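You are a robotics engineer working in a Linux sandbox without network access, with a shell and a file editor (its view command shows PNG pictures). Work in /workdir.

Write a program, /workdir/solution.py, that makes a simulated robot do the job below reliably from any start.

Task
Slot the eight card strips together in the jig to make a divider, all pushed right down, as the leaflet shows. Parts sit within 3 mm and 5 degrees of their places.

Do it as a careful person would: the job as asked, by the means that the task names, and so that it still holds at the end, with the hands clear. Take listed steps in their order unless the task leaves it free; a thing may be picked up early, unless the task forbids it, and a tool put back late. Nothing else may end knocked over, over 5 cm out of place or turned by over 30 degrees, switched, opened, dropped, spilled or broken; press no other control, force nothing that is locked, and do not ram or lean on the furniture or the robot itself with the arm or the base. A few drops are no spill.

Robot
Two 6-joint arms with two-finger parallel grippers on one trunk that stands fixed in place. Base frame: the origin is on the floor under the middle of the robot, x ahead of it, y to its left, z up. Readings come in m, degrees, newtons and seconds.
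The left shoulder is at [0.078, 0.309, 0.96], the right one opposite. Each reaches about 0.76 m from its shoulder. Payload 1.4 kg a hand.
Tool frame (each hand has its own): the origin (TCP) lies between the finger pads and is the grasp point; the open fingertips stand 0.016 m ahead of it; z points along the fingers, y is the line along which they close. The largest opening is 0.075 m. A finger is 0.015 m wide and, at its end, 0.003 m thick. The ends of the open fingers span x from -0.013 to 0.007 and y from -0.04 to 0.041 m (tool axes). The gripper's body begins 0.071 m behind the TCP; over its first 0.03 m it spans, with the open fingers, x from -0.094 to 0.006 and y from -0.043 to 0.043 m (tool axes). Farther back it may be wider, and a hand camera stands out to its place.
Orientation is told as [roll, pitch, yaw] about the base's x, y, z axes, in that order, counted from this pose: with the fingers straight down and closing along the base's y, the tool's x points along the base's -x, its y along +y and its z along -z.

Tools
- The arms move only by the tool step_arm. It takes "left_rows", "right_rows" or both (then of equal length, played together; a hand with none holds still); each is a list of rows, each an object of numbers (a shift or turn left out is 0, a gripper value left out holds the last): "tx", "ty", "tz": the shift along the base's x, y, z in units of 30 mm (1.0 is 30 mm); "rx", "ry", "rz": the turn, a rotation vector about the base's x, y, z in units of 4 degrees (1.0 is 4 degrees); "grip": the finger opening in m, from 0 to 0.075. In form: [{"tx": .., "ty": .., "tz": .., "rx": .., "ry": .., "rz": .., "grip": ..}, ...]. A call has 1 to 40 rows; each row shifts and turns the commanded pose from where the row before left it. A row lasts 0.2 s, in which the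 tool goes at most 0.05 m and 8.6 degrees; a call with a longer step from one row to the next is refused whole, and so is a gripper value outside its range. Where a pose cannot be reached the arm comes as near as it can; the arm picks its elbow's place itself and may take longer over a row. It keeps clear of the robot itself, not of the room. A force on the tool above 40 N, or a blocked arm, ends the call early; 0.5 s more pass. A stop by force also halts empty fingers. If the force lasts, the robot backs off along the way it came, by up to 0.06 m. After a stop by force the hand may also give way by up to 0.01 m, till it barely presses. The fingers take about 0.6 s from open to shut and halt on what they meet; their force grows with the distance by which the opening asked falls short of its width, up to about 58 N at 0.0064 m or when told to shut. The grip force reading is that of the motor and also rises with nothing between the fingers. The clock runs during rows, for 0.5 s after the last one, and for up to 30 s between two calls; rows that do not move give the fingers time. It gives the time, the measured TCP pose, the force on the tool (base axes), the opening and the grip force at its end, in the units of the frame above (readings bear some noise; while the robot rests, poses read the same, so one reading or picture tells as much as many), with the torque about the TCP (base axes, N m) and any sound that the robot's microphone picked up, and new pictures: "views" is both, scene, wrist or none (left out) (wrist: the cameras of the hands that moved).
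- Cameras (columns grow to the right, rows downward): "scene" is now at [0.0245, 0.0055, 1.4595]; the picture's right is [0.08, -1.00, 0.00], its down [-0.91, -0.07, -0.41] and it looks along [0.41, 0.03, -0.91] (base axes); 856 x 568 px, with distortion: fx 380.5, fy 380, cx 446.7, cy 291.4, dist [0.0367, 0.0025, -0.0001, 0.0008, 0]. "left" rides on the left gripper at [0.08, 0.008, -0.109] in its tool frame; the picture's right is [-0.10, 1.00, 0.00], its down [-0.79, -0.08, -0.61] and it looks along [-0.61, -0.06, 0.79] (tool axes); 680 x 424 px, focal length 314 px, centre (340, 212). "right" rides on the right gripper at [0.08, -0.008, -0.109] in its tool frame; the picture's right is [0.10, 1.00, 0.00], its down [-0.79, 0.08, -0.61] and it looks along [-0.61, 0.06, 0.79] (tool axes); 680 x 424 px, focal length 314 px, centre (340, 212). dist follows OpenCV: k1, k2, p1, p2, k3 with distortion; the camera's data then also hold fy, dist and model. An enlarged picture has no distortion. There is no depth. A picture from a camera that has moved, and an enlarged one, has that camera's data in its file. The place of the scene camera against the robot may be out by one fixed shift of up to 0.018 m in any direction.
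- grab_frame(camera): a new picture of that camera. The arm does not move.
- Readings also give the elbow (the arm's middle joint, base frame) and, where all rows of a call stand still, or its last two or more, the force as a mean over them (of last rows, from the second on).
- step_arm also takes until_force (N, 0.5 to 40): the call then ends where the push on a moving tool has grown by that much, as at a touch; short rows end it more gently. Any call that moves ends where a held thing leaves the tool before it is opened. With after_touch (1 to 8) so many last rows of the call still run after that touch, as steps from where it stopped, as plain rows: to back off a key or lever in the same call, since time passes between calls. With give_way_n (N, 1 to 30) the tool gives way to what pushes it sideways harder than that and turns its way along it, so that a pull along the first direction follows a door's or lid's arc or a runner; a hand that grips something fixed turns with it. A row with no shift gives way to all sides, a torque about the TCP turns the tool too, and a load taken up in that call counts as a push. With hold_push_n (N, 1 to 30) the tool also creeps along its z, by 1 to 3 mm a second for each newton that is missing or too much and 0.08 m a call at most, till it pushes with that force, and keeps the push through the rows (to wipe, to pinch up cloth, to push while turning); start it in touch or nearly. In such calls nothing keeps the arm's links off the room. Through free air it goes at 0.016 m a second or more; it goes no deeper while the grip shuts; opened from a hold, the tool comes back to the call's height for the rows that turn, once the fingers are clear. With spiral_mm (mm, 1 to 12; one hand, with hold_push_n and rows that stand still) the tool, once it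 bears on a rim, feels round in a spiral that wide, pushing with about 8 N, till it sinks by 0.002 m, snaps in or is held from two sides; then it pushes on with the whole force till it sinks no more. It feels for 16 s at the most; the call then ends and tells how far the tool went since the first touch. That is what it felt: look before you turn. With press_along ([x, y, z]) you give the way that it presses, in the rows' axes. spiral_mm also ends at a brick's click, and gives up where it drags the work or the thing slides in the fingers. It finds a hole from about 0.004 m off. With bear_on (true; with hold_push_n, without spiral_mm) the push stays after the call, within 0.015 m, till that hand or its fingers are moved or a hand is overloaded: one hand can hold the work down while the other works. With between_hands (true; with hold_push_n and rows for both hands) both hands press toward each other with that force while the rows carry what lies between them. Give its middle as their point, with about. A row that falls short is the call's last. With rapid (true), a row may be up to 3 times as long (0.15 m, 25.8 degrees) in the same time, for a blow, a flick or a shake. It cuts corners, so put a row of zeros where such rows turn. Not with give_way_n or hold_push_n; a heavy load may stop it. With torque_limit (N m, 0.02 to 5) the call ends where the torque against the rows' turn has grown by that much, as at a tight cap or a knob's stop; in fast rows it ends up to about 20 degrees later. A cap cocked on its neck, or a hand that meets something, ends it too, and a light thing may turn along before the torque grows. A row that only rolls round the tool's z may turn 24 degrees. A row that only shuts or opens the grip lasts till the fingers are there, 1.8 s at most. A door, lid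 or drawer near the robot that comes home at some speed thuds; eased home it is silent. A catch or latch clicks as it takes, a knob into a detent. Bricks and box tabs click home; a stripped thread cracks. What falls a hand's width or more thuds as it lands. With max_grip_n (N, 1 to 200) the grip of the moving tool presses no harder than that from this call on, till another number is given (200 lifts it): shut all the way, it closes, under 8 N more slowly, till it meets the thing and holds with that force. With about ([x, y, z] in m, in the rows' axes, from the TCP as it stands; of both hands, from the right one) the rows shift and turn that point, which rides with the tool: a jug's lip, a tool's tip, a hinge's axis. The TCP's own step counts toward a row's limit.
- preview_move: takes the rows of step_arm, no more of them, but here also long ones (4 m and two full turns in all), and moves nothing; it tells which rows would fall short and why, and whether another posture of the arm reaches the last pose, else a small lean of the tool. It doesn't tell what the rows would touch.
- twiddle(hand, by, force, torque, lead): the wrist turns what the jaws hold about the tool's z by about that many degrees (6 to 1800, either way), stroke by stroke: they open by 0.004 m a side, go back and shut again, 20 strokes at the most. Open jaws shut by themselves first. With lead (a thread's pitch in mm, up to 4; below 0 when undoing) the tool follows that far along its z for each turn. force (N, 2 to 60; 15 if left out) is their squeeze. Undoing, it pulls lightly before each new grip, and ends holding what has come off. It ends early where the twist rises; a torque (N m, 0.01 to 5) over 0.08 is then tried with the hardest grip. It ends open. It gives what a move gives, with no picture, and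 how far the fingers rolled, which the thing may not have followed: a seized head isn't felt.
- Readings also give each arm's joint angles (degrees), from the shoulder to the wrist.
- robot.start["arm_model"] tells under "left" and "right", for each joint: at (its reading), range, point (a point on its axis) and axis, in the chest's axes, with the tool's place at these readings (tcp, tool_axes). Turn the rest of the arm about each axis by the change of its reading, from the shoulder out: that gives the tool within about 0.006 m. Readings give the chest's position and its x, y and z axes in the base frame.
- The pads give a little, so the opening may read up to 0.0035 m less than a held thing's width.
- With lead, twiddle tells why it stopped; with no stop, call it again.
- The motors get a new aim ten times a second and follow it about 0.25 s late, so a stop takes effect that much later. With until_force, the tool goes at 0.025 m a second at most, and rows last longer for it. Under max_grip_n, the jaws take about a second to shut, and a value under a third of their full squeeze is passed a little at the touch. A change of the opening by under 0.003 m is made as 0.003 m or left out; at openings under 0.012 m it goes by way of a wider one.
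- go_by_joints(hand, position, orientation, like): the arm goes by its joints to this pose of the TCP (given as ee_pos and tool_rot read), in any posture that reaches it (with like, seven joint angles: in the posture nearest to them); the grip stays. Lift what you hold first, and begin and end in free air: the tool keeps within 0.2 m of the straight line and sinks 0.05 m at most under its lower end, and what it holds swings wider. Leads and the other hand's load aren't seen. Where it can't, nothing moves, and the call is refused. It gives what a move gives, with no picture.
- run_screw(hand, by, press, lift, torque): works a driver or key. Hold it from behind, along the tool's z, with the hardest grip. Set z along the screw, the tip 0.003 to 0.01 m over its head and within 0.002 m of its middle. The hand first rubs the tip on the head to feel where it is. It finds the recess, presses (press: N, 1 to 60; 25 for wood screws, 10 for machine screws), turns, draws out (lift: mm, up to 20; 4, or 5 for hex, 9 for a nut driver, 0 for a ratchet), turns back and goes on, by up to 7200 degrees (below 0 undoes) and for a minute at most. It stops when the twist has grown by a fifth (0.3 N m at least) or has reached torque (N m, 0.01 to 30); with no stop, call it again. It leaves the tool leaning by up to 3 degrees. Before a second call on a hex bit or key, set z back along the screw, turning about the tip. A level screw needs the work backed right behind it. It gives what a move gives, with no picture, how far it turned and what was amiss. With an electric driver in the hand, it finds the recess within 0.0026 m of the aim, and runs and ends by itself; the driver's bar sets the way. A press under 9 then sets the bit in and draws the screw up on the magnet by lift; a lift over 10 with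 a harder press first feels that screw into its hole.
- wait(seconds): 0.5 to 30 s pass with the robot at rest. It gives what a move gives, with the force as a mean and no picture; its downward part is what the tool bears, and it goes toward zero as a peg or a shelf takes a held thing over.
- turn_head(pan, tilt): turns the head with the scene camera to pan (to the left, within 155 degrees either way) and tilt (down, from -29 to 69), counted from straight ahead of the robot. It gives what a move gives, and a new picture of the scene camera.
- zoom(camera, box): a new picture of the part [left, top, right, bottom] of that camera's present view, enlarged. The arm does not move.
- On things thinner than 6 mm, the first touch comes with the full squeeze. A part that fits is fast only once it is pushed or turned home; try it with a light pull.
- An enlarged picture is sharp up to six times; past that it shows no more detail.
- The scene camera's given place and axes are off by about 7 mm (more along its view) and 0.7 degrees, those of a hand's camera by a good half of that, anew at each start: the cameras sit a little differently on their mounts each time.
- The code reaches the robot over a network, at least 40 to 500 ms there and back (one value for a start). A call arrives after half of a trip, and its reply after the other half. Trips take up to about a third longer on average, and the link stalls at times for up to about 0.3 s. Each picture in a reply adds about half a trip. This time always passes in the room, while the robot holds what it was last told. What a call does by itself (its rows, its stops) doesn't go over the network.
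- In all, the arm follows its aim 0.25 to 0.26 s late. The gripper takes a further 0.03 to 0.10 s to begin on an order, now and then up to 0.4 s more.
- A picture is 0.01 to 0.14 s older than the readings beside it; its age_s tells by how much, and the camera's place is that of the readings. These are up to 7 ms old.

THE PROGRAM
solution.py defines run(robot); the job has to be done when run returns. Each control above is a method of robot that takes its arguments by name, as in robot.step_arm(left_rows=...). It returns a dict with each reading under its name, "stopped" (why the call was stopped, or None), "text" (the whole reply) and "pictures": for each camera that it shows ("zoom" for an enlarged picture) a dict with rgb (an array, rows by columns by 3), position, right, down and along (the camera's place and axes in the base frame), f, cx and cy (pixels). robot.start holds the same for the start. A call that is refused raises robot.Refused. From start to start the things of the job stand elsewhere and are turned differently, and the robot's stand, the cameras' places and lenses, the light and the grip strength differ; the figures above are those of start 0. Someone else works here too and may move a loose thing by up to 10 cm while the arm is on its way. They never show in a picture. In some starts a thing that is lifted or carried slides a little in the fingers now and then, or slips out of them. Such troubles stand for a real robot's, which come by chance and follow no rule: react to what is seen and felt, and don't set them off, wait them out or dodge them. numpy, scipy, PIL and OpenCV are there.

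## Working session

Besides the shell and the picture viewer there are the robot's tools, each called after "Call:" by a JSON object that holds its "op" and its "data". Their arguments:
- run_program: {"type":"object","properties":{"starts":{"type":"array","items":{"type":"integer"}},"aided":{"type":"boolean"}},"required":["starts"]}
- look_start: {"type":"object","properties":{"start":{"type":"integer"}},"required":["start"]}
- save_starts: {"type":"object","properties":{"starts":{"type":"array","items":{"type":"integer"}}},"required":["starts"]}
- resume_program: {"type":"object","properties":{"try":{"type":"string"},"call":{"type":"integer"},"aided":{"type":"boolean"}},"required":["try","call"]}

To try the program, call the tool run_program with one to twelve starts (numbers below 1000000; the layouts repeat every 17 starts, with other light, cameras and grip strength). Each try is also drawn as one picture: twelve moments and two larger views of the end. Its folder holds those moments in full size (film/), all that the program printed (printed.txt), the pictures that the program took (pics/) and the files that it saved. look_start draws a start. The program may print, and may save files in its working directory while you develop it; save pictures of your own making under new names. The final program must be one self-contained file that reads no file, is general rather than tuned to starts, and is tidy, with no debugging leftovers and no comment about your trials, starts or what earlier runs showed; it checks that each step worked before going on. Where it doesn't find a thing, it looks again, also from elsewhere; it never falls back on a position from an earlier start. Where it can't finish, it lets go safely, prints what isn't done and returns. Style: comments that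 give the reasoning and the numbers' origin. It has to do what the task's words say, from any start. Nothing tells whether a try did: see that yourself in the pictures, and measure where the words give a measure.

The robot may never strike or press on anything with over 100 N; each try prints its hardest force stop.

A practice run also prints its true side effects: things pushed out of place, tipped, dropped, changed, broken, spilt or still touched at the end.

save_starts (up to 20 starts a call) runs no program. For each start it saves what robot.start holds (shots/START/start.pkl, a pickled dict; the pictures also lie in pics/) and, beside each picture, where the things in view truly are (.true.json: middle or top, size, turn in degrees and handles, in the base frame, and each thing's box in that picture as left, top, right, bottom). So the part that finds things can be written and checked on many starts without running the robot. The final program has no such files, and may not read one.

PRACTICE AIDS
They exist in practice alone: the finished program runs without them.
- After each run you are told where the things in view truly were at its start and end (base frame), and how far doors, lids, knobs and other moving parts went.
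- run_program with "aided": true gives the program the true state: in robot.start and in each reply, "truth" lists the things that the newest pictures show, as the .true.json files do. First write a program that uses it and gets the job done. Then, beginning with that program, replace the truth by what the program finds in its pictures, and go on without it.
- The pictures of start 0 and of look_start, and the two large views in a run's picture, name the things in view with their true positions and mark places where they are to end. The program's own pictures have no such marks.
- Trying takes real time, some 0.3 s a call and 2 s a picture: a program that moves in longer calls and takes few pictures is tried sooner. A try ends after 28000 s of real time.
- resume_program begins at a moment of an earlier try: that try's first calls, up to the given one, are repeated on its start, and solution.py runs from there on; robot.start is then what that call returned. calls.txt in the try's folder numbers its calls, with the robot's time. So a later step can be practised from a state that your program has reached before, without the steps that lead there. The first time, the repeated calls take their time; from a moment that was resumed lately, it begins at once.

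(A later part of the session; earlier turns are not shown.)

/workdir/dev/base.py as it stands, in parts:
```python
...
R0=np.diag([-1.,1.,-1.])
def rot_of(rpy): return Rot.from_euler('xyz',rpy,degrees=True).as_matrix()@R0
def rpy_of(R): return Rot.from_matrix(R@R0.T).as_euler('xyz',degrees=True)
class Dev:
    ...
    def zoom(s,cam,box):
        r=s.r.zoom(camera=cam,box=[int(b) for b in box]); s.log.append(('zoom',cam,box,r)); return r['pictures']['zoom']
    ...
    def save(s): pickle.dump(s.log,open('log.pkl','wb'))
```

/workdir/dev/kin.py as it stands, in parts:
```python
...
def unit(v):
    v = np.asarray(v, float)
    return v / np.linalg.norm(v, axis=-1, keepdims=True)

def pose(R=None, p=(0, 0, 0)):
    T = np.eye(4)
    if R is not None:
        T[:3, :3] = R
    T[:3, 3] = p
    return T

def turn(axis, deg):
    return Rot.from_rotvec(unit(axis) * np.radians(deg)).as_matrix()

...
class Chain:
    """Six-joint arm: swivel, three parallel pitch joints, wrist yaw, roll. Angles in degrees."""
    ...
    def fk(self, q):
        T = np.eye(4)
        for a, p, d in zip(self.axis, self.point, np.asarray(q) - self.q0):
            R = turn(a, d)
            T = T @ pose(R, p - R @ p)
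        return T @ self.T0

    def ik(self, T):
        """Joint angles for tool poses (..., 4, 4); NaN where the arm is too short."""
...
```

View /workdir/view/m.png

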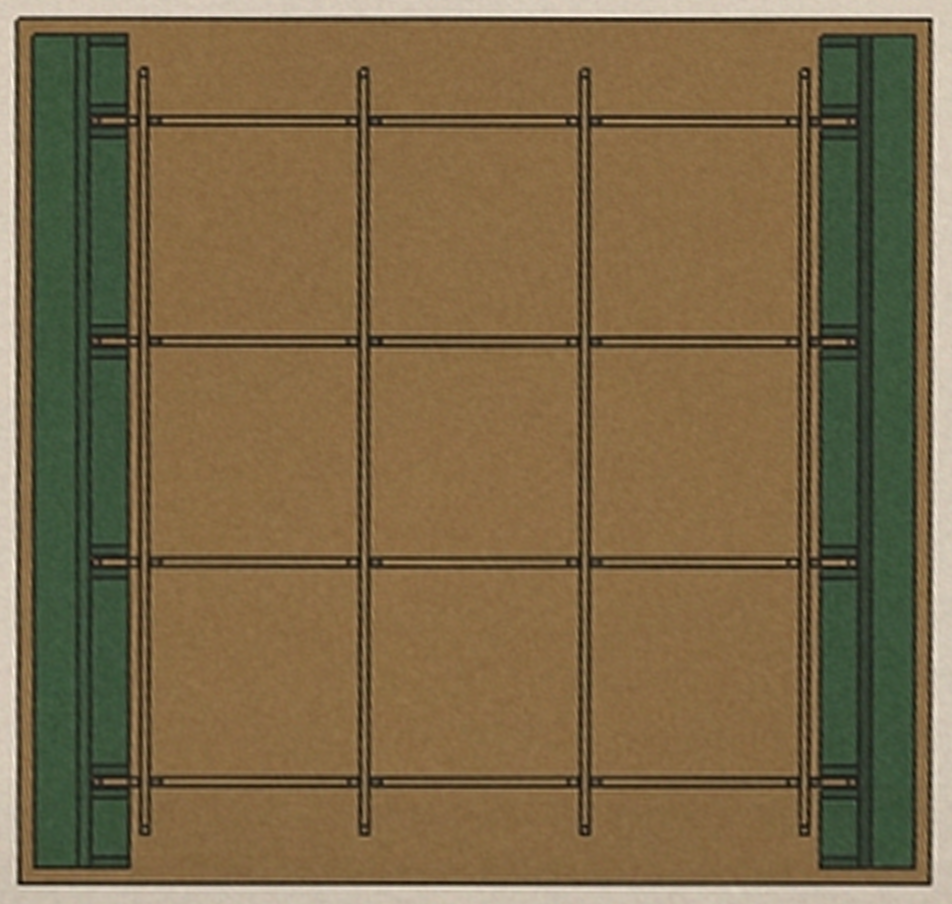

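```bash
cd /workdir; cat > dev/t_reach.py <<'EOF'
import pickle,sys,json,os
sys.path.insert(0,'dev')
from kin import *
from base import rot_of,R0
s=pickle.load(open('shots/1/start.pkl','rb'))
C={h:Chain(s['arm_model'][h],np.array(s['chest position'])) for h in('left','right')}
LAY={}
for k in range(17):
    f=f'shots/{k}/pics/000_scene.true.json'
    if os.path.exists(f):
        t={x['name']:x for x in json.load(open(f))['things']}
        LAY[k]=[(*t[n]['centre'][:2],t[n]['yaw']+o) for n,o in(('divider jig',0),('blue strip rack',90),('grey strip rack',90))]
def margin(c,T):
    q=c.ik(T); lo=c.lo.copy(); lo[2]=28
    m=np.minimum(q-lo,c.hi-q).min(-1); return np.nan_to_num(m,nan=-99)
def ok(c,S,lean,gx,up):
    best=-99;bf=0
    for flip in(0,180):
        G=pose(turn([0,0,1],flip))@pose(turn([0,1,0],-lean)@R0,[gx,0,0.05])
        m=min(margin(c,pose(None,[0,0,dz])@S@G) for dz in up)
        if m>best: best=m;bf=flip
    return best
def need(h,Ss,up):
    for lean in range(0,70,5):
        for l in(lean,-lean):
            if ok(C[h],Ss,l,0,up)>3: return l
    return 99
if __name__=='__main__':
  for k,(j,b,g) in LAY.items():
    J=pose(turn([0,0,1],j[2]),[j[0],j[1],0.752])
    out=[]
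    for kind,rack,h in(('lo',b,'left'),('up',g,'right')):
        Rk=pose(turn([0,0,1],rack[2]),[rack[0],rack[1],0.749])
        P=[J@(pose(None,[0,y,0]) if kind=='lo' else pose(turn([0,0,1],90),[y,0,0])) for y in(-.0825,-.0275,.0275,.0825)]
        out.append(f"{kind}: pick {[need(h,Rk@pose(None,[0,y,0]),(0,0.04)) for y in(-.066,-.022,.022,.066)]} L {[need('left',S,(0,0.05 if kind=='lo' else 0.07)) for S in P]} R {[need('right',S,(0,0.05 if kind=='lo' else 0.07)) for S in P]}")
    print(k,j,' | '.join(out))
EOF
python3 dev/t_reach.py
```

```text
1 (0.443, -0.035, 86.0) lo: pick [0, 0, 0, 0] L [-25, 20, 5, 0] R [20, 5, 0, 0] | up: pick [0, 0, 0, 0] L [30, 20, 10, 0] R [0, 0, 5, 20]
2 (0.393, -0.027, 91.0) lo: pick [0, 0, 0, 0] L [20, 5, 0, 0] R [5, 0, 0, 0] | up: pick [0, 0, 0, 0] L [20, 5, 0, 0] R [0, 0, 0, 5]
4 (0.498, 0.002, 75.0) lo: pick [0, 0, 0, 0] L [99, -40, 0, 0] R [40, 25, 15, 5] | up: pick [0, 0, 0, 0] L [25, 20, 15, 15] R [0, 15, 30, 50]
5 (0.369, -0.027, -88.0) lo: pick [0, 0, 0, 0] L [0, 0, 0, 10] R [0, 0, 0, 0] | up: pick [0, 0, 0, 0] L [0, 0, 0, 15] R [0, 0, 0, 0]
6 (0.4, -0.067, -20.0) lo: pick [0, 0, 0, 0] L [20, 15, 5, 0] R [0, 0, 0, 0] | up: pick [0, 0, 0, 0] L [0, 0, 0, -45] R [0, 0, 0, 0]
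7 (0.509, 0.102, 78.0) lo: pick [0, 0, 0, 5] L [99, 0, 0, 0] R [60, 45, 35, 25] | up: pick [15, 15, 15, 15] L [15, 10, 10, 5] R [25, 40, 60, 99]
8 (0.475, 0.025, 38.0) lo: pick [10, 10, 10, 10] L [99, 0, 0, 0] R [20, 15, 15, 20] | up: pick [5, 0, 0, 0] L [5, 10, 15, 20] R [0, 0, 99, 99]
9 (0.499, 0.008, -96.0) lo: pick [0, 0, 0, 0] L [0, 0, -15, 99] R [0, 15, 30, 50] | up: pick [0, 0, 0, 0] L [10, 15, 20, 30] R [45, 30, 15, 5]
10 (0.496, 0.108, 171.0) lo: pick [0, 0, 0, 0] L [0, 5, 5, 10] R [99, 55, 35, 20] | up: pick [0, 0, 0, 0] L [99, 0, 0, 0] R [60, 45, 35, 25]
11 (0.454, 0.055, -173.0) lo: pick [0, 0, 0, 0] L [0, 0, 5, 15] R [35, 25, 15, 5] | up: pick [0, 0, 0, 0] L [-20, 5, 0, 0] R [-45, -25, 15, 0]
12 (0.521, -0.052, 150.0) lo: pick [10, 10, 5, 5] L [25, 30, 30, 35] R [-45, -10, 10, 0] | up: pick [10, 5, 5, 5] L [99, 99, 99, 0] R [30, 20, 15, 10]
15 (0.421, -0.06, 31.0) lo: pick [0, 0, 0, 0] L [99, -30, 0, 0] R [0, 0, 0, 0] | up: pick [0, 0, 0, 0] L [10, 10, 15, 20] R [0, 0, 0, 99]
16 (0.555, -0.089, -21.0) lo: pick [10, 5, 5, 0] L [50, 45, 40, 35] R [5, 15, 30, 45] | up: pick [15, 15, 15, 15] L [-30, 99, 99, 99] R [5, 15, 30, 50]
```

```bash
cd /workdir; cat > dev/t_reach2.py <<'EOF'
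import sys
sys.path.insert(0,'dev')
from t_reach import *
LAY.update({0:(( 0.40,-0.045,14),(0.50,0.20,0),(0.47,-0.31,8))})
leans=np.arange(-50,51,5); gxs=np.array([-.055,-.012,0,.012,.055])
G=np.array([[[pose(turn([0,0,1],f))@pose(turn([0,1,0],-l)@R0,[gx,0,0.05]) for f in(0,180)] for gx in gxs] for l in leans])
def feas(h,S,up):
    c=C[h]; m=np.min([margin(c,pose(None,[0,0,dz])@S@G) for dz in up],0)
    return m.max(-1)>3
def best(f,off):
    f=f if off else f[:,1:4]
    l=np.abs(leans)[f.any(1)]
    return l.min() if len(l) else 99
def slots(J,kind): return [J@(pose(None,[0,y,0]) if kind=='lo' else pose(turn([0,0,1],90),[y,0,0])) for y in(-.0825,-.0275,.0275,.0825)]
def direct(j,off):
    J=pose(turn([0,0,1],j[2]),[j[0],j[1],0.752])
    return [best(feas(h,S,(0,up)),off) for kind,h,up in(('lo','left',.045),('up','right',.065)) for S in slots(J,kind)]
def either(j,off):
    J=pose(turn([0,0,1],j[2]),[j[0],j[1],0.752])
    return [min(best(feas(h,S,(0,up)),off) for h in C) for kind,up in(('lo',.045),('up',.065)) for S in slots(J,kind)]
for k,(j,b,g) in LAY.items():
    res=[]
    for off in(0,1):
        r=min((max(direct((j[0]+0.04*np.cos(a),j[1]+0.04*np.sin(a),j[2]+dy),off)),int(np.degrees(a)),dy) for a in np.radians([120,150,180,210,240]) for dy in(-24,-12,0,12,24))
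        res.append(f"direct {list(map(int,direct(j,off)))} either {max(either(j,off))} moved {int(r[0])}")
    print(k,j,' || '.join(res))
EOF
python3 dev/t_reach2.py
```

```text
1 (0.443, -0.035, 86.0) direct [20, 15, 0, 0, 0, 0, 0, 15] either 15 moved 10 || direct [10, 5, 0, 0, 0, 0, 0, 5] either 0 moved 0
2 (0.393, -0.027, 91.0) direct [15, 0, 0, 0, 0, 0, 0, 5] either 5 moved 0 || direct [5, 0, 0, 0, 0, 0, 0, 0] either 0 moved 0
4 (0.498, 0.002, 75.0) direct [99, 35, 0, 0, 0, 10, 30, 50] either 35 moved 25 || direct [99, 35, 0, 0, 0, 0, 20, 20] either 25 moved 15
5 (0.369, -0.027, -88.0) direct [0, 0, 0, 10, 0, 0, 0, 0] either 0 moved 0 || direct [0, 0, 0, 0, 0, 0, 0, 0] either 0 moved 0
6 (0.4, -0.067, -20.0) direct [20, 10, 5, 0, 0, 0, 0, 0] either 0 moved 0 || direct [10, 0, 0, 0, 0, 0, 0, 0] either 0 moved 0
7 (0.509, 0.102, 78.0) direct [99, 0, 0, 0, 20, 40, 99, 99] either 99 moved 40 || direct [99, 0, 0, 0, 10, 25, 40, 99] either 45 moved 30
8 (0.475, 0.025, 38.0) direct [99, 0, 0, 0, 0, 0, 99, 99] either 15 moved 40 || direct [99, 0, 0, 0, 0, 0, 99, 99] either 5 moved 40
9 (0.499, 0.008, -96.0) direct [0, 0, 10, 99, 40, 25, 15, 5] either 45 moved 20 || direct [0, 0, 5, 99, 30, 15, 5, 0] either 20 moved 10
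10 (0.496, 0.108, 171.0) direct [0, 0, 5, 10, 99, 45, 30, 20] either 99 moved 30 || direct [0, 0, 0, 0, 50, 35, 20, 10] either 50 moved 20
11 (0.454, 0.055, -173.0) direct [0, 0, 0, 10, 40, 15, 10, 0] either 15 moved 15 || direct [0, 0, 0, 0, 35, 0, 0, 0] either 0 moved 5
12 (0.521, -0.052, 150.0) direct [25, 25, 25, 30, 30, 20, 10, 5] either 30 moved 20 || direct [15, 15, 15, 20, 20, 10, 0, 0] either 20 moved 10
15 (0.421, -0.06, 31.0) direct [99, 25, 0, 0, 0, 0, 0, 99] either 15 moved 5 || direct [99, 25, 0, 0, 0, 0, 0, 99] either 5 moved 0
16 (0.555, -0.089, -21.0) direct [45, 40, 35, 35, 0, 15, 30, 45] either 45 moved 30 || direct [35, 30, 25, 25, 0, 5, 20, 40] either 40 moved 20
0 (0.4, -0.045, 14) direct [15, 0, 0, 0, 0, 0, 0, 0] either 0 moved 0 || direct [5, 0, 0, 0, 0, 0, 0, 0] either 0 moved 0
```

```bash
cd /workdir; cat > dev/vis.py <<'EOF'
import cv2
from scipy.ndimage import gaussian_filter1d

MM = 1e-3
COLOUR = dict(table=(200, 196, 190), wood=(170, 126, 72), card=(160, 122, 72), green=(58, 104, 68),
              blue=(48, 74, 116), grey=(92, 92, 96), finger=(62, 61, 60))
MATERIALS = list(COLOUR)
DARK = 25.0


class Piece:
    """Convex solid: a polygon (mm) drawn out along one axis."""

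    def __init__(self, outline, axis, lo, hi, material):
        outline = np.array(outline, float)
        n = len(outline)
        self.vertices = np.vstack([np.insert(outline, axis, h, 1) for h in (lo, hi)]) * MM
        ring = [(i, (i + 1) % n) for i in range(n)]
        self.edges = np.array(ring + [(a + n, b + n) for a, b in ring] + [(i, i + n) for i in range(n)])
        along = np.eye(3)[axis]
        normals = np.vstack([unit(np.cross(self.vertices[self.edges[:n, 1]] - self.vertices[:n], along)), along, along])
        on_face = self.vertices[list(range(n)) + [0, n]]
        self.normals = normals * np.sign(((on_face - self.vertices.mean(0)) * normals).sum(1))[:, None]
        self.offsets = (self.normals * on_face).sum(1)
        self.material = MATERIALS.index(material)


def box(x0, x1, y0, y1, z0, z1, material):
    return Piece([(x0, y0), (x1, y0), (x1, y1), (x0, y1)], 2, z0, z1, material)


class Frame:
    """A pose relative to a parent, with how far a fit may move it (mm and degrees, own axes)."""

    def __init__(self, T, parent=None, shape=()):
        self.T, self.parent, self.shape = np.array(T, float), parent, shape

    def world(self):
        return self.T if self.parent is None else self.parent.world() @ self.T

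    def chain(self):
        return [self] + (self.parent.chain() if self.parent else [])


def twist(d):
    return pose(Rot.from_rotvec(d[3:]).as_matrix(), d[:3])


def untwist(T):
    return np.r_[T[:3, 3], Rot.from_matrix(T[:3, :3]).as_rotvec()]


def inv(T):
    return pose(T[:3, :3].T, -T[:3, :3].T @ T[:3, 3])


def carry(T, points):
    return np.asarray(points) @ T[:3, :3].T + T[:3, 3]


def camera_pose(picture):
    axes = np.array([picture['right'], picture['down'], picture['along']], float).T
    return pose(Rot.from_matrix(axes).as_matrix(), picture['position'])


class View:
    """A picture without lens distortion, and the frame of the camera that took it."""

    def __init__(self, picture, camera):
        rgb = np.asarray(picture['rgb'])
        self.f, self.centre = picture['f'], np.array([picture['cx'], picture['cy']], float)
        if picture.get('dist') is not None:
            K = np.array([[self.f, 0, self.centre[0]], [0, picture.get('fy', self.f), self.centre[1]], [0, 0, 1]])
            square = K.copy()
            square[1, 1] = self.f
            rgb = cv2.undistort(rgb, K, np.array(picture['dist']), None, square)
        self.centre -= 0.5
        self.rgb, self.camera = rgb, camera
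        self.size = np.array(rgb.shape[1::-1])
        self.log = np.log(rgb.astype(np.float32) + DARK)

    def pixels(self, points):
        return self.f * points[..., :2] / np.maximum(points[..., 2:], 1e-3) + self.centre

    def project(self, points):
        return self.pixels(carry(inv(self.camera.world()), points))

    def cast(self, bodies, pixels):
        """Depth, material, face normal and body met by the ray of each pixel."""
        C = self.camera.world()
        rays = np.c_[(pixels - self.centre) / self.f, np.ones(len(pixels))]
        depth, material = np.full(len(rays), 9.0), np.zeros(len(rays), int)
        normal, owner = np.tile([0.0, 0.0, 1.0], (len(rays), 1)), np.full(len(rays), -1)
        u, v = pixels.T
        for k, body in enumerate(bodies):
            W = body.world()
            T = inv(C) @ W
            for piece in body.shape:
                corners = self.pixels(carry(T, piece.vertices))
                lo, hi = corners.min(0), corners.max(0)
                near = np.flatnonzero((u >= lo[0]) & (u <= hi[0]) & (v >= lo[1]) & (v <= hi[1]))
                if not len(near):
                    continue
                n = piece.normals @ T[:3, :3].T
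                slope = rays[near] @ n.T + 1e-12
                t = (piece.offsets + n @ T[:3, 3]) / slope
                entries = np.where(slope < 0, t, -9)
                face, enter = entries.argmax(1), entries.max(1)
                hit = (enter < np.where(slope > 0, t, 9).min(1)) & (enter > 0) & (enter < depth[near])
                i = near[hit]
                depth[i], material[i], owner[i] = enter[hit], piece.material, k
                normal[i] = piece.normals[face[hit]] @ W[:3, :3].T
        return depth, material, normal, owner


def expected_colour(material, normal):
    """Log colour of a face: light comes from above, so upright faces show about 0.58 of level ones."""
    shade = 0.58 + 0.42 * np.clip(normal[:, 2], -0.3, 1)
    return np.log(np.array(list(COLOUR.values()), float)[material] * shade[:, None] + DARK)


class Edges:
    """Points on the edges that a view should show, each with the picture's response across it."""

    def __init__(self, view, bodies, reach, blockers=(), spacing=7.0):
        self.view, self.reach = view, reach
        C = inv(view.camera.world())
        ends, owner = [], []
        for k, body in enumerate(bodies):
            e = carry(C @ body.world(), np.vstack([p.vertices[p.edges] for p in body.shape]))
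            ends.append(e)
            owner.append(np.full(len(e), k))
        ends, owner = np.vstack(ends), np.concatenate(owner)
        # Even steps in the picture: interpolate with the inverse depth.
        front = ends[:, :, 2].max(1) > 0.04
        for a in (0, 1):
            near = front & (ends[:, a, 2] < 0.03)
            p, q = ends[near, a], ends[near, 1 - a]
            ends[near, a] = p + (q - p) * ((0.03 - p[:, 2]) / (q[:, 2] - p[:, 2]))[:, None]
        span = np.diff(view.pixels(ends), axis=1)[:, 0]
        length = np.linalg.norm(span, axis=1)
        count = np.where(front & (length > 4), np.ceil(length / spacing), 0).astype(int)
        edge = np.repeat(np.arange(len(ends)), count)
        s = (np.arange(len(edge)) - np.repeat(np.cumsum(count) - count, count) + 0.5) / count[edge]
        za, zb = ends[edge, 0, 2], ends[edge, 1, 2]
        t = s * za / (s * za + (1 - s) * zb)
        points = ends[edge, 0] + (ends[edge, 1] - ends[edge, 0]) * t[:, None]
        pixel = view.pixels(points)
        keep = ((pixel > 3) & (pixel < view.size - 4)).all(1)
        edge, t, points, pixel = edge[keep], t[keep], points[keep], pixel[keep]
        tangent = span[edge] / length[edge, None]
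        across = tangent @ np.array([[0.0, 1.0], [-1.0, 0.0]])

        def side(step):
            return view.cast(list(bodies) + list(blockers), pixel + step * across)
        (d0, m0, n0, o0), (d1, m1, n1, o1) = side(-0.25), side(0.25)
        own = ((abs(d0 - points[:, 2]) < 1.5 * MM) & (o0 == owner[edge])) | ((abs(d1 - points[:, 2]) < 1.5 * MM) & (o1 == owner[edge]))
        keep = own & (np.minimum(d0, d1) > points[:, 2] - 2.5 * MM) & ((m0 != m1) | ((n0 * n1).sum(1) < 0.99))
        edge, t, points, pixel, tangent, across = (a[keep] for a in (edge, t, points, pixel, tangent, across))
        # A face under two pixels wide blurs away, so the colours are those a little off the edge.
        (_, m0, n0, _), (_, m1, n1, _) = side(-1.3), side(1.3)
        before, after = expected_colour(m0, n0), expected_colour(m1, n1)
        step = after - before
        contrast = np.linalg.norm(step, axis=1)
        keep = contrast > 0.3
        self.edge, self.t, self.across = edge[keep], t[keep], across[keep]
        self.owner, self.bodies = owner[self.edge], bodies
        self.pixel, self.points = pixel[keep], carry(inv(C), points[keep])
        self.respond(tangent[keep], step[keep], contrast[keep])

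    def respond(self, tangent, step, contrast):
        offsets = np.arange(-self.reach - 2, self.reach + 3, dtype=np.float32)
        if not len(self.pixel):
            self.peak = self.place = np.zeros((0, len(offsets) - 4), np.float32)
            return
        line = self.pixel[:, None] + offsets[None, :, None] * self.across[:, None]
        profile = sum(cv2.remap(self.view.log, (line + k * tangent[:, None]).astype(np.float32), None, cv2.INTER_LINEAR,
                                borderMode=cv2.BORDER_REPLICATE) for k in (-1.5, 0, 1.5)) / 3
        slope = gaussian_filter1d(profile, 0.9, axis=1, order=1)
        way = (step / contrast[:, None]).astype(np.float32)[:, None]
        along = (slope * way).sum(2)
        # Shading changes all channels alike and is forgiven; a step of the wrong hue is not.
        rest = slope - along[..., None] * way
        hue = np.linalg.norm(rest - rest.mean(2, keepdims=True), axis=2)
        left, mid, right = along[:, 1:-3], along[:, 2:-2], along[:, 3:-1]
        is_peak = (mid > left) & (mid >= right) & (mid > 0.02)
        strength = np.tanh(mid / (0.04 + 0.05 * contrast[:, None])) ** 2 * np.exp(-(hue[:, 2:-2] / (0.3 * abs(mid) + 0.01)) ** 2)
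        self.peak = np.where(is_peak, strength, 0).astype(np.float32)
        self.place = offsets[2:-2] + np.where(is_peak, 0.5 * (left - right) / np.minimum(left - 2 * mid + right, -1e-6), 0)

    def jacobian(self, frames):
        """Pixels across each edge per unit of each frame's six small motions."""
        C = self.view.camera.world()
        p = carry(inv(C), self.points)
        g = np.c_[self.across, -(self.across * p[:, :2]).sum(1) / p[:, 2]] * (self.view.f / p[:, 2:]) @ C[:3, :3].T
        J = np.zeros((len(p), 6 * len(frames)))
        for k, frame in enumerate(frames):
            share = np.array([frame in b.chain() for b in self.bodies], float)[self.owner] - (frame in self.view.camera.chain())
            W = frame.world()
            local = g @ W[:3, :3]
            J[:, 6 * k:6 * k + 6] = np.c_[local, np.cross(carry(inv(W), self.points), local)] * share[:, None]
        return J

    def match(self, shift, sigma):
        """Weight and place of the picture's edge that best explains each point."""
        w = self.peak * np.exp(-0.5 * ((self.place - shift[:, None]) / sigma) ** 2)
        total = w.sum(1)
        return total / (total + 0.15), (w * self.place).sum(1) / (total + 1e-9), w.max(1, initial=0)

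    def found(self, body=None):
        """Share of a body's edge points that the picture confirms, and their number."""
        pick = np.ones(len(self.owner), bool) if body is None else self.owner == self.bodies.index(body)
        best = self.match(np.zeros(len(pick)), 1.2)[2][pick]
        return (float((best > 0.2).mean()) if len(best) else 0.0), int(pick.sum())


def fit(sights, free, reaches=(24, 8, 4), tries=3000, seed=0):
    """Move the free frames {frame: six standard deviations} till the edges of the sights
    [(view, bodies, blockers)] lie on the pictures' edges. Returns the last Edges of each sight."""
    frames = list(free)
    sd = np.concatenate([np.r_[np.array(free[f][:3]) * MM, np.radians(free[f][3:])] for f in frames]) + 1e-9
    start = [f.T.copy() for f in frames]
    rng = np.random.default_rng(seed)
    for level, reach in enumerate(reaches):
        wide = level == 0 and tries
        edges = [Edges(v, b, reach, k, 10.0 if wide else 6.0) for v, b, k in sights]
        J = [e.jacobian(frames) * sd for e in edges]
        now = np.concatenate([untwist(inv(s) @ f.T) for s, f in zip(start, frames)]) / sd

        def settle(x, sigmas):
            for sigma in sigmas:
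                H, g, score = np.eye(len(sd)), -now, -0.5 * ((now + x) ** 2).sum() * 2
                for e, j in zip(edges, J):
                    w, place, best = e.match(j @ x, sigma)
                    w = w * 0.3 / sigma ** 2
                    H, g, score = H + j.T @ (j * w[:, None]), g + j.T @ (w * place), score + best.sum()
                x = np.linalg.solve(H, g)
            return score, x, H
        seeds = [np.zeros(len(sd))]
        if wide:
            seeds += search(edges, J, now, tries, rng)
        _, x, H = max((settle(x, (3, 2.5, 2, 1.5, 1.5, 1.2, 1.2) if reach > 5 else (1.5, 1.2, 1, 0.8, 0.8)) for x in seeds), key=lambda r: r[0])
        for k, f in enumerate(frames):
            f.T = f.T @ twist((x * sd)[6 * k:6 * k + 6])
    fit.spread = np.sqrt(np.diag(np.linalg.inv(H))) * sd
    return [Edges(v, b, 3, k) for v, b, k in sights]


def search(edges, J, now, tries, rng):
    """Random search from blurred to sharp edges; a few of the best guesses, in standard deviations."""
    reach = edges[0].reach
    peak, J = np.vstack([e.peak for e in edges]), np.vstack(J).astype(np.float32)
    pick = rng.permutation(len(J))[:500]
    share, peak, J = len(J) / max(len(pick), 1), peak[pick], J[pick]
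    rows = np.arange(len(J))[:, None] * (2 * reach + 3)
    stiffness = J.T @ J / max(len(J), 1)
    x = np.vstack([0 * now, rng.normal(size=(tries, len(now))) - now])
    sigmas = np.geomspace(max(reach / 6, 2.5), 1.5, 5)
    for sigma in sigmas:
        gap = np.arange(2 * reach + 1)
        kernel = np.exp(-0.5 * ((gap[:, None] - gap) / sigma) ** 2).astype(np.float32)
        table = np.pad(np.tanh(1.5 * peak @ kernel), ((0, 0), (1, 1))).ravel()
        index = np.clip((J @ x.T.astype(np.float32) + reach + 1.5).astype(int), 0, 2 * reach + 2)
        score = table[index + rows].sum(0) * share - ((x + now) ** 2).sum(1)
        best = []
        for i in np.argsort(-score)[:300]:
            if all((x[i] - b) @ stiffness @ (x[i] - b) > 0.5 * sigma ** 2 for b in best):
                best.append(x[i])
                if len(best) == 10:
                    break
        spread = np.linalg.cholesky(np.linalg.inv(stiffness * len(now) / (2.5 * sigma ** 2) + 4 * np.eye(len(now))))
        x = np.vstack([best, np.repeat(best, tries // 20, 0) + rng.normal(size=(len(best) * (tries // 20), len(now))) @ spread.T])
    return best[:3]
EOF
cat > dev/geo.py <<'EOF'
P = dict(plate=12., wall_top=46., wall_in=96., wall_out=110., wall_cx=3., wall_cz=6., rail=104., tooth_in=86.5, tooth_top=36., gap=1.7, tcx=2.6, tcz=4.5,
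         px=114., py=108., pitch=55., L=95.5, H=56., t=1.2, sw=1.6, sd=28., scx=2.8, scz=4.5, ecx=2., ecz=3., ocx=1., ocz=1.,
         rx=110., ry=95., rb=8.5, rin=4., bx=55., bw=9., btop=29., bgap=1.7, bcx=2.5, bcz=4., bend=88.)
def tooth(a, b, z0, z1, cx, cz):
    return [(a, z0), (b, z0), (b, z1 - cz), (b - cx, z1), (a + cx, z1), (a, z1 - cz)]
def jig_shape(P=P):
    g = type('g', (), P)
    S = [g.pitch * k for k in (-1.5, -.5, .5, 1.5)]
    out = [box(-g.px, g.px, -g.py, g.py, 0, g.plate, 'wood')]
    for s in (-1, 1):
        out.append(Piece([(s * g.wall_in, g.plate), (s * g.wall_out, g.plate), (s * g.wall_out, g.wall_top), (s * (g.wall_in + g.wall_cx), g.wall_top), (s * g.wall_in, g.wall_top - g.wall_cz)], 1, -g.rail, g.rail, 'green'))
        for a, b in zip([-g.rail] + [y + g.gap for y in S], [y - g.gap for y in S] + [g.rail]):
            out.append(Piece(tooth(a, b, g.plate, g.tooth_top, g.tcx, g.tcz), 0, s * g.tooth_in, s * g.wall_in, 'green'))
    return out
def strip_shape(up, P=P):
    g = type('g', (), P)
    S = [g.pitch * k for k in (-1.5, -.5, .5, 1.5)]
    root = g.H - g.sd
    outlines = [[(-g.L, root), (g.L, root), (g.L, g.ocz), (g.L - g.ocx, 0), (g.ocx - g.L, 0), (-g.L, g.ocz)]]
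    for a, b in zip([-g.L] + [x + g.sw for x in S], [x - g.sw for x in S] + [g.L]):
        o = tooth(a, b, root, g.H, g.scx, g.scz)
        if a == -g.L: o[4:] = [(a + g.ecx, g.H), (a, g.H - g.ecz)]
        if b == g.L: o[2:4] = [(b, g.H - g.ecz), (b - g.ecx, g.H)]
        outlines.append(o)
    return [Piece([(x, z if up else g.H - z) for x, z in o], 1, -g.t, g.t, 'card') for o in outlines]
def rack_shape(colour, P=P):
    g = type('g', (), P)
    S = [-66, -22, 22, 66]
    out = [box(-g.rx, g.rx, -g.ry, g.ry, 0, g.rb, 'wood'), box(g.rin - g.rx, g.rx - g.rin, g.rin - g.ry, g.ry - g.rin, g.rb - 1, g.rb + .3, colour)]
    for s in (-1, 1):
        for a, b in zip([-g.bend] + [y + g.bgap for y in S], [y - g.bgap for y in S] + [g.bend]):
            out.append(Piece(tooth(a, b, g.rb, g.btop, g.bcx, g.bcz), 0, s * g.bx - g.bw, s * g.bx + g.bw, 'wood'))
    return out
EOF
cat > dev/dbg.py <<'EOF'
import json, pickle, time, os, sys
np.set_printoptions(precision=3,suppress=True,linewidth=170)
def loadpic(path):
    d=json.load(open(path+'.json')); d['rgb']=cv2.imread(path+'.png')[...,::-1].copy(); return d
def draw(e,scale=1):
    im=cv2.resize(e.view.rgb[...,::-1],None,fx=scale,fy=scale,interpolation=cv2.INTER_CUBIC)
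    best=e.match(np.zeros(len(e.pixel)),1.2)[2]
    for p,n,b in zip(e.pixel,e.across,best):
        t=np.array([n[1],-n[0]])*1.5
        a,c=[tuple(int(x) for x in (((p+s*t)+.5)*scale-.5)*16) for s in(-1,1)]
        cv2.line(im,a,c,(255,255,0) if b>0.2 else (0,0,255),1,cv2.LINE_AA,4)
    return im
def sheet(ims,name,cols=2,w=856):
    ims=[cv2.resize(i,(w,int(w*i.shape[0]/i.shape[1])),interpolation=cv2.INTER_AREA if i.shape[1]>w else cv2.INTER_CUBIC) for i in ims]
    h=max(i.shape[0] for i in ims); ims=[np.pad(i,((0,h-i.shape[0]),(0,0),(0,0))) for i in ims]
    while len(ims)%cols: ims.append(ims[0]*0)
    cv2.imwrite(name,np.vstack([np.hstack(ims[i:i+cols]) for i in range(0,len(ims),cols)]))
def show(T):
    d=untwist(T); return np.round(np.r_[d[:3]*1e3,np.degrees(d[3:])],2)
def onplane(v,px,z):
    C=v.camera.world(); r=C[:3,:3]@np.r_[(np.array(px)-v.centre)/v.f,1]; return C[:3,3]+r*(z-C[2,3])/r[2]
EOF
cat > dev/t_v1.py <<'EOF'
for f in('base','kin','vis','geo','dbg'): exec(open(f'dev/{f}.py').read())
d='runs/003_start0/pics/'
pic=loadpic(d+'006_zoom'); cam=Frame(camera_pose(pic)); v=View(pic,cam)
c=np.array([onplane(v,p,0.786) for p in[(132,118),(531,33),(686,405),(246,510)]])
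ax=c[0]+c[1]-c[2]-c[3]; jig=Frame(pose(turn([0,0,1],np.degrees(np.arctan2(ax[1],ax[0]))),[*c.mean(0)[:2],0.74]),shape=jig_shape())
t=time.time()
E=fit([(v,[jig],())],{jig:(5,5,8,1,1,2)}); print(show(jig.T),E[0].found(),time.time()-t)
ims=[draw(E[0])]
for n,col,cs in(('009','blue',[(140,482),(580,522),(655,131),(240,95)]),('010','grey',[(265,498),(683,463),(530,85),(160,117)])):
    v=View(loadpic(d+n+'_zoom'),cam)
    c=np.array([onplane(v,p,0.749) for p in cs]); ax=c[2]+c[3]-c[0]-c[1]
    rack=Frame(pose(turn([0,0,1],np.degrees(np.arctan2(ax[1],ax[0]))),[*c.mean(0)[:2],0.74]),shape=rack_shape(col))
    S=[Frame(pose(None,[0,y,0.009]),rack,strip_shape(col=='blue')) for y in(-.066,-.022,.022,.066)]
    t=time.time()
    E=fit([(v,[rack]+S,())],{rack:(5,5,8,1,1,2)}); print(show(rack.T),E[0].found(),time.time()-t)
    E=fit([(v,[rack]+S,())],{rack:(5,5,8,1,1,2),**{s:(2,.3,.1,2,.1,.3) for s in S}},(8,4),0); print(show(rack.T),E[0].found(),[show(s.T) for s in S])
    ims.append(draw(E[0]))
sheet(ims,'view/m.png')
EOF
python3 dev/t_v1.py
```

```text
[456.12 -36.62 741.98  -0.49   0.2   19.05] (0.5412004069175992, 983) 0.09688568115234375
[569.47 222.33 737.81  -0.2    0.11  -2.45] (0.8069011280690113, 1507) 0.12923026084899902
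[570.16 222.51 736.77  -0.27   0.01  -2.47] (0.8136482939632546, 1524) [array([  0.77, -65.85,   9.01,   0.23,  -0.  ,  -0.02]), array([  0.52, -21.75,   9.01,   0.22,  -0.03,  -0.03]), array([ 0.48, 22.35,  9.02,  0.19, -0.01, -0.04]), array([ 0.77, 66.48,  9.03,  0.1 , -0.  , -0.05])]
[ 549.09 -329.68  740.27   -0.17    0.19    9.72] (0.7298091042584435, 1362) 0.11872076988220215
[ 549.42 -329.85  739.85   -0.3     0.12    9.67] (0.7426470588235294, 1360) [array([  0.17, -66.06,   9.  ,   0.03,   0.02,   0.03]), array([ -0.12, -22.09,   9.01,   0.13,  -0.05,   0.14]), array([-0.06, 21.89,  9.01,  0.16, -0.05,  0.13]), array([-0.21, 65.87,  9.01,  0.15, -0.04,  0.13])]
```

View /workdir/view/m.png

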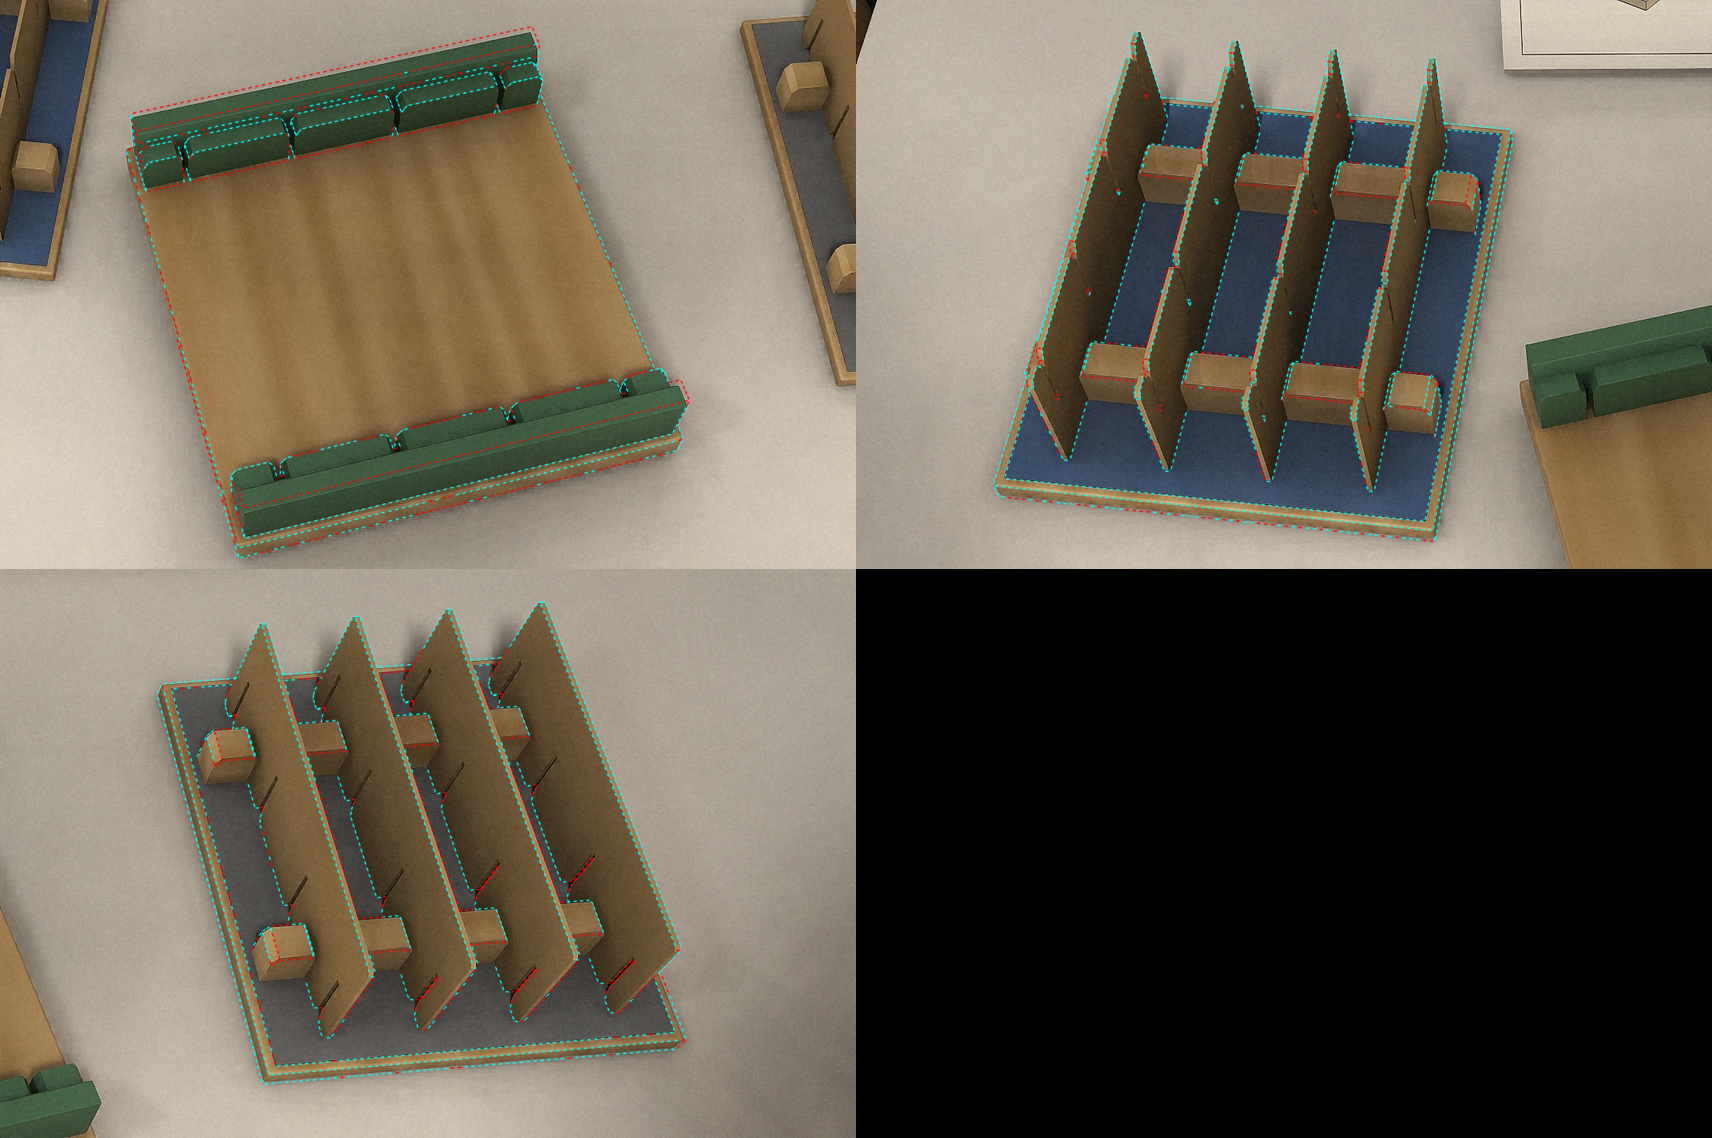

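```bash
cd /workdir; python3 -c "
import pickle
for k in range(17):
    s=pickle.load(open(f'shots/{k}/start.pkl','rb')); print(k,s['left_ee_pos'],s['left_tool_rot'],s['right_ee_pos'],s['right_tool_rot'],s['head pan, tilt'],s['pictures']['scene']['f'],s['pictures']['left']['f'],s['chest position'][2])
"
cat > dev/e2.py <<'EOF'
def run(robot):
    d=Dev(robot); t=time.time()
    C={h:Chain(robot.start['arm_model'][h],np.array(robot.start['chest position'])) for h in('left','right')}
    def go(h,p,rpy,**k):
        q=C[h].ik(pose(rot_of(rpy),p))
        if not (np.all(q>C[h].lo+3) and np.all(q<C[h].hi-3) and q[2]>25): print('skip',p,rpy,q); return
        return d.go(h,p,rpy,quiet=True,**k)
    def rpy(yaw,lean): return list(rpy_of(turn([0,0,1],yaw)@turn([0,1,0],-lean)@R0))
    def wiggle(h,amps):
        c=C[h]; p,R=d.cmd[h]; T=pose(R,p); q=c.ik(T); rows=[]; A=np.array([.6,.9,1.5,1.8,1.8,2.5])
        for a in list(amps)+[0,0]:
            N=c.fk(q+a*A)@inv(c.fk(q))@T if a else T
            rows.append(dict(zip(('tx','ty','tz','rx','ry','rz'),map(float,list((N[:3,3]-p)/.03)+list(Rot.from_matrix(N[:3,:3]@R.T).as_rotvec(degrees=True)/4)))))
            p,R=N[:3,3],N[:3,:3]
        def err(r): return np.round(np.array(r[h+'_joint angles'])[[0,1,3,4,5,6]]-q,1), np.round((np.array(r[h+'_ee_pos'])-T[:3,3])*1e3,1)
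        b=err(d.last); d.last=robot.step_arm(**{h+'_rows':rows}); print(h,len(rows),*b,'->',*err(d.last))
    go('left',[0.25,0.43,1.0],[0,0,0]); go('right',[0.25,-0.43,1.0],[0,0,0],views='scene')
    P=d.last['pictures']['scene']
    for x in d.last['truth']:
        if 'jig' in x['name'] or 'rack' in x['name']:
            b=x['box']; d.zoom('scene',[b[0]-8,b[1]-25,b[2]+8,b[3]+8])
    S1=[1,1,-.8,-.8,.6,.6,-.45,-.45,.3,.3,-.15,-.15]; S2=[1,-1,.8,-.7,.6,-.5,.4,-.3,.2,-.1]
    for h,sg,rack,yaw in(('left',1,(0.365,0.214),5),('right',-1,(0.369,-0.343),-26)):
        go(h,[*rack,0.92],rpy(yaw,0),views='wrist',grip=0.075,pad=2)
        wiggle(h,S1)
        go(h,[*rack,0.86],rpy(yaw,0),views='wrist',grip=0.03,pad=2)
        wiggle(h,S2)
        go(h,[*rack,0.86],rpy(yaw,25),views='wrist',pad=2)
        wiggle(h,S1)
        go(h,[rack[0],rack[1]+0.01*sg,0.87],rpy(yaw-80*sg,10),views='wrist',pad=2,grip=0.075)
        go(h,[0.393,-0.027,0.89],rpy(-89*sg,10),views='wrist',pad=2)
        wiggle(h,S2)
        go(h,[0.393,-0.027+0.05*sg,0.84],rpy(-89*sg,20),views='wrist',pad=2,grip=0.0)
        wiggle(h,S1)
        go(h,[0.393,-0.027-0.02*sg,0.83],rpy(-45*sg,10),views='wrist',pad=2)
        go(h,[0.35,-0.027+0.09*sg,0.84],rpy(0,20),views='wrist',pad=2,grip=0.075)
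        wiggle(h,S2)
        go(h,[0.38,-0.027,0.86],rpy(0,0),views='both',pad=2,grip=0.0)
        go(h,[0.38,-0.027,0.94],rpy(0,0),views='wrist',pad=2)
        go(h,[0.3,0.3*sg,1.0],[0,0,0]);go(h,[0.25,0.43*sg,1.0],[0,0,0])
    print(time.time()-t)
    d.save()
EOF
cat dev/base.py dev/kin.py dev/vis.py dev/e2.py > solution.py
```

```text
0 [0.2827, 0.4345, 0.9646] [-0.2, 0.9, 0.5] [0.2412, -0.4888, 0.9935] [-0.4, 0.1, -0.6] [4.4, 65.6] 380.5 313.9 0.96
1 [0.2641, 0.0639, 0.9676] [-0.8, 0.0, -0.7] [0.2472, -0.4831, 1.0085] [-0.2, 0.0, -0.5] [-2.8, 59.6] 418.9 313.9 0.9601
2 [0.2644, 0.0622, 0.999] [-0.8, -0.1, -0.7] [0.2336, -0.4966, 1.0271] [-0.6, -0.1, -0.5] [-17.6, 65.1] 347.0 313.9 0.9601
3 [0.2638, 0.4584, 0.9983] [0.5, 0.5, 0.5] [0.2618, -0.4652, 1.0033] [0.0, 0.3, -0.4] [9.6, 63.8] 332.7 313.9 0.96
4 [0.31, 0.1271, 0.9659] [0.1, -0.4, -0.2] [0.264, -0.4638, 0.963] [-0.1, 0.2, -0.5] [12.5, 51.8] 446.8 313.9 0.96
5 [0.2772, 0.4382, 1.0031] [0.0, 0.6, 0.5] [0.2465, -0.4832, 1.0103] [-0.3, 0.2, -0.5] [-7.0, 63.5] 386.6 313.9 0.9601
6 [0.3188, 0.0936, 0.9676] [-0.9, -0.2, -0.7] [0.3301, -0.2729, 0.9662] [0.8, -0.4, 0.4] [-5.4, 62.4] 405.5 313.9 0.9598
7 [0.2384, 0.4954, 1.0003] [0.3, 0.4, 0.5] [0.284, -0.431, 0.9645] [0.2, 0.9, -0.6] [15.5, 54.1] 443.3 313.9 0.9599
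8 [0.2643, 0.4644, 0.9632] [0.2, 0.2, 0.6] [0.2648, -0.4642, 0.9647] [0.3, 0.7, -0.4] [8.3, 56.9] 340.8 313.9 0.9601
9 [0.3156, 0.1055, 0.987] [-0.7, 0.0, -0.5] [0.2671, -0.4611, 0.9633] [-0.1, 0.1, -0.4] [15.3, 59.3] 412.6 313.9 0.9599
10 [0.2387, 0.4935, 0.9646] [0.0, 0.0, 0.5] [0.2866, -0.4328, 0.9642] [-0.3, 0.7, -0.5] [2.1, 57.9] 338.3 313.9 0.9601
11 [0.2446, 0.4905, 0.9625] [0.4, 0.2, 0.5] [0.2791, -0.4376, 0.9642] [-0.5, 0.5, -0.4] [12.7, 57.1] 414.4 313.9 0.9602
12 [0.2858, 0.4286, 0.9854] [0.4, 0.6, 0.6] [0.2933, -0.1557, 1.0204] [0.7, 0.2, 0.6] [-16.6, 64.1] 408.3 313.9 0.9599
13 [0.3019, 0.1376, 0.9663] [-0.8, 0.0, -0.6] [0.3125, -0.113, 0.9664] [0.7, 0.0, 0.6] [0.2, 64.3] 420.3 313.9 0.96
14 [0.2869, 0.4264, 0.9643] [-0.1, 1.1, 0.5] [0.2349, -0.4973, 0.9639] [-0.1, 0.1, -0.5] [-2.8, 47.4] 397.2 313.9 0.96
15 [0.3209, 0.0851, 0.9618] [-0.2, 0.8, -0.6] [0.2876, -0.1675, 0.9862] [0.6, 0.2, 0.4] [-7.0, 61.5] 339.2 313.9 0.96
16 [0.288, 0.4258, 0.9913] [0.4, 0.5, 0.6] [0.2354, -0.4985, 0.9639] [-0.1, 0.0, -0.6] [-3.7, 52.3] 351.0 313.9 0.9599
```

Call:
{"op": "run_program", "data": {"starts": [2], "aided": true}}

```text
start 2: the program crashed; ended at 5 s after 2 calls; force stops 0; side effects: none; picture: runs/005_start2/film.png
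truly, at the start (base frame, m): divider jig middle [0.393, -0.027, 0.763], turned 91.0 degrees; divider strip middle [0.359, 0.28, 0.777], turned 5.0 degrees; divider strip middle [0.363, 0.236, 0.777], turned 5.0 degrees; divider strip middle [0.366, 0.192, 0.777], turned 5.0 degrees; divider strip middle [0.37, 0.148, 0.777], turned 5.0 degrees; divider strip middle [0.398, -0.284, 0.777], turned -26.0 degrees; divider strip middle [0.378, -0.323, 0.777], turned -26.0 degrees; divider strip middle [0.359, -0.363, 0.777], turned -26.0 degrees; divider strip middle [0.34, -0.402, 0.777], turned -26.0 degrees; blue strip rack middle [0.365, 0.214, 0.754], turned -85.0 degrees; grey strip rack middle [0.369, -0.343, 0.754], turned -116.0 degrees; divider leaflet middle [0.654, 0.021, 0.873], turned -89.0 degrees
truly, at the end (base frame, m): divider jig middle [0.393, -0.027, 0.763], turned 91.0 degrees; divider strip middle [0.359, 0.28, 0.777], turned 5.0 degrees; divider strip middle [0.363, 0.236, 0.777], turned 5.0 degrees; divider strip middle [0.366, 0.192, 0.777], turned 5.0 degrees; divider strip middle [0.37, 0.148, 0.777], turned 5.0 degrees; divider strip middle [0.398, -0.284, 0.777], turned -26.0 degrees; divider strip middle [0.378, -0.323, 0.777], turned -26.0 degrees; divider strip middle [0.359, -0.363, 0.777], turned -26.0 degrees; divider strip middle [0.34, -0.402, 0.777], turned -26.0 degrees; grey strip rack middle [0.369, -0.343, 0.754], turned -116.0 degrees; blue strip rack middle [0.365, 0.214, 0.754], turned -85.0 degrees
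Traceback (most recent call last):
  File "solution.py", line 396, in run
    b=x['box']; d.zoom('scene',[b[0]-8,b[1]-25,b[2]+8,b[3]+8])
      ~^^^^^^^
KeyError: 'box'
```

```bash
cd /workdir; python3 - <<'EOF'
s=open('dev/e2.py').read()
s=s.replace("b=x['box']; d.zoom('scene',[b[0]-8,b[1]-25,b[2]+8,b[3]+8])","u=View(P,Frame(camera_pose(P))).project(np.array(x['centre'])); d.zoom('scene',[u[0]-95,u[1]-68,u[0]+95,u[1]+62])")
open('dev/e2.py','w').write(s)
EOF
cat dev/base.py dev/kin.py dev/vis.py dev/e2.py > solution.py
```

```text
(no output)
```

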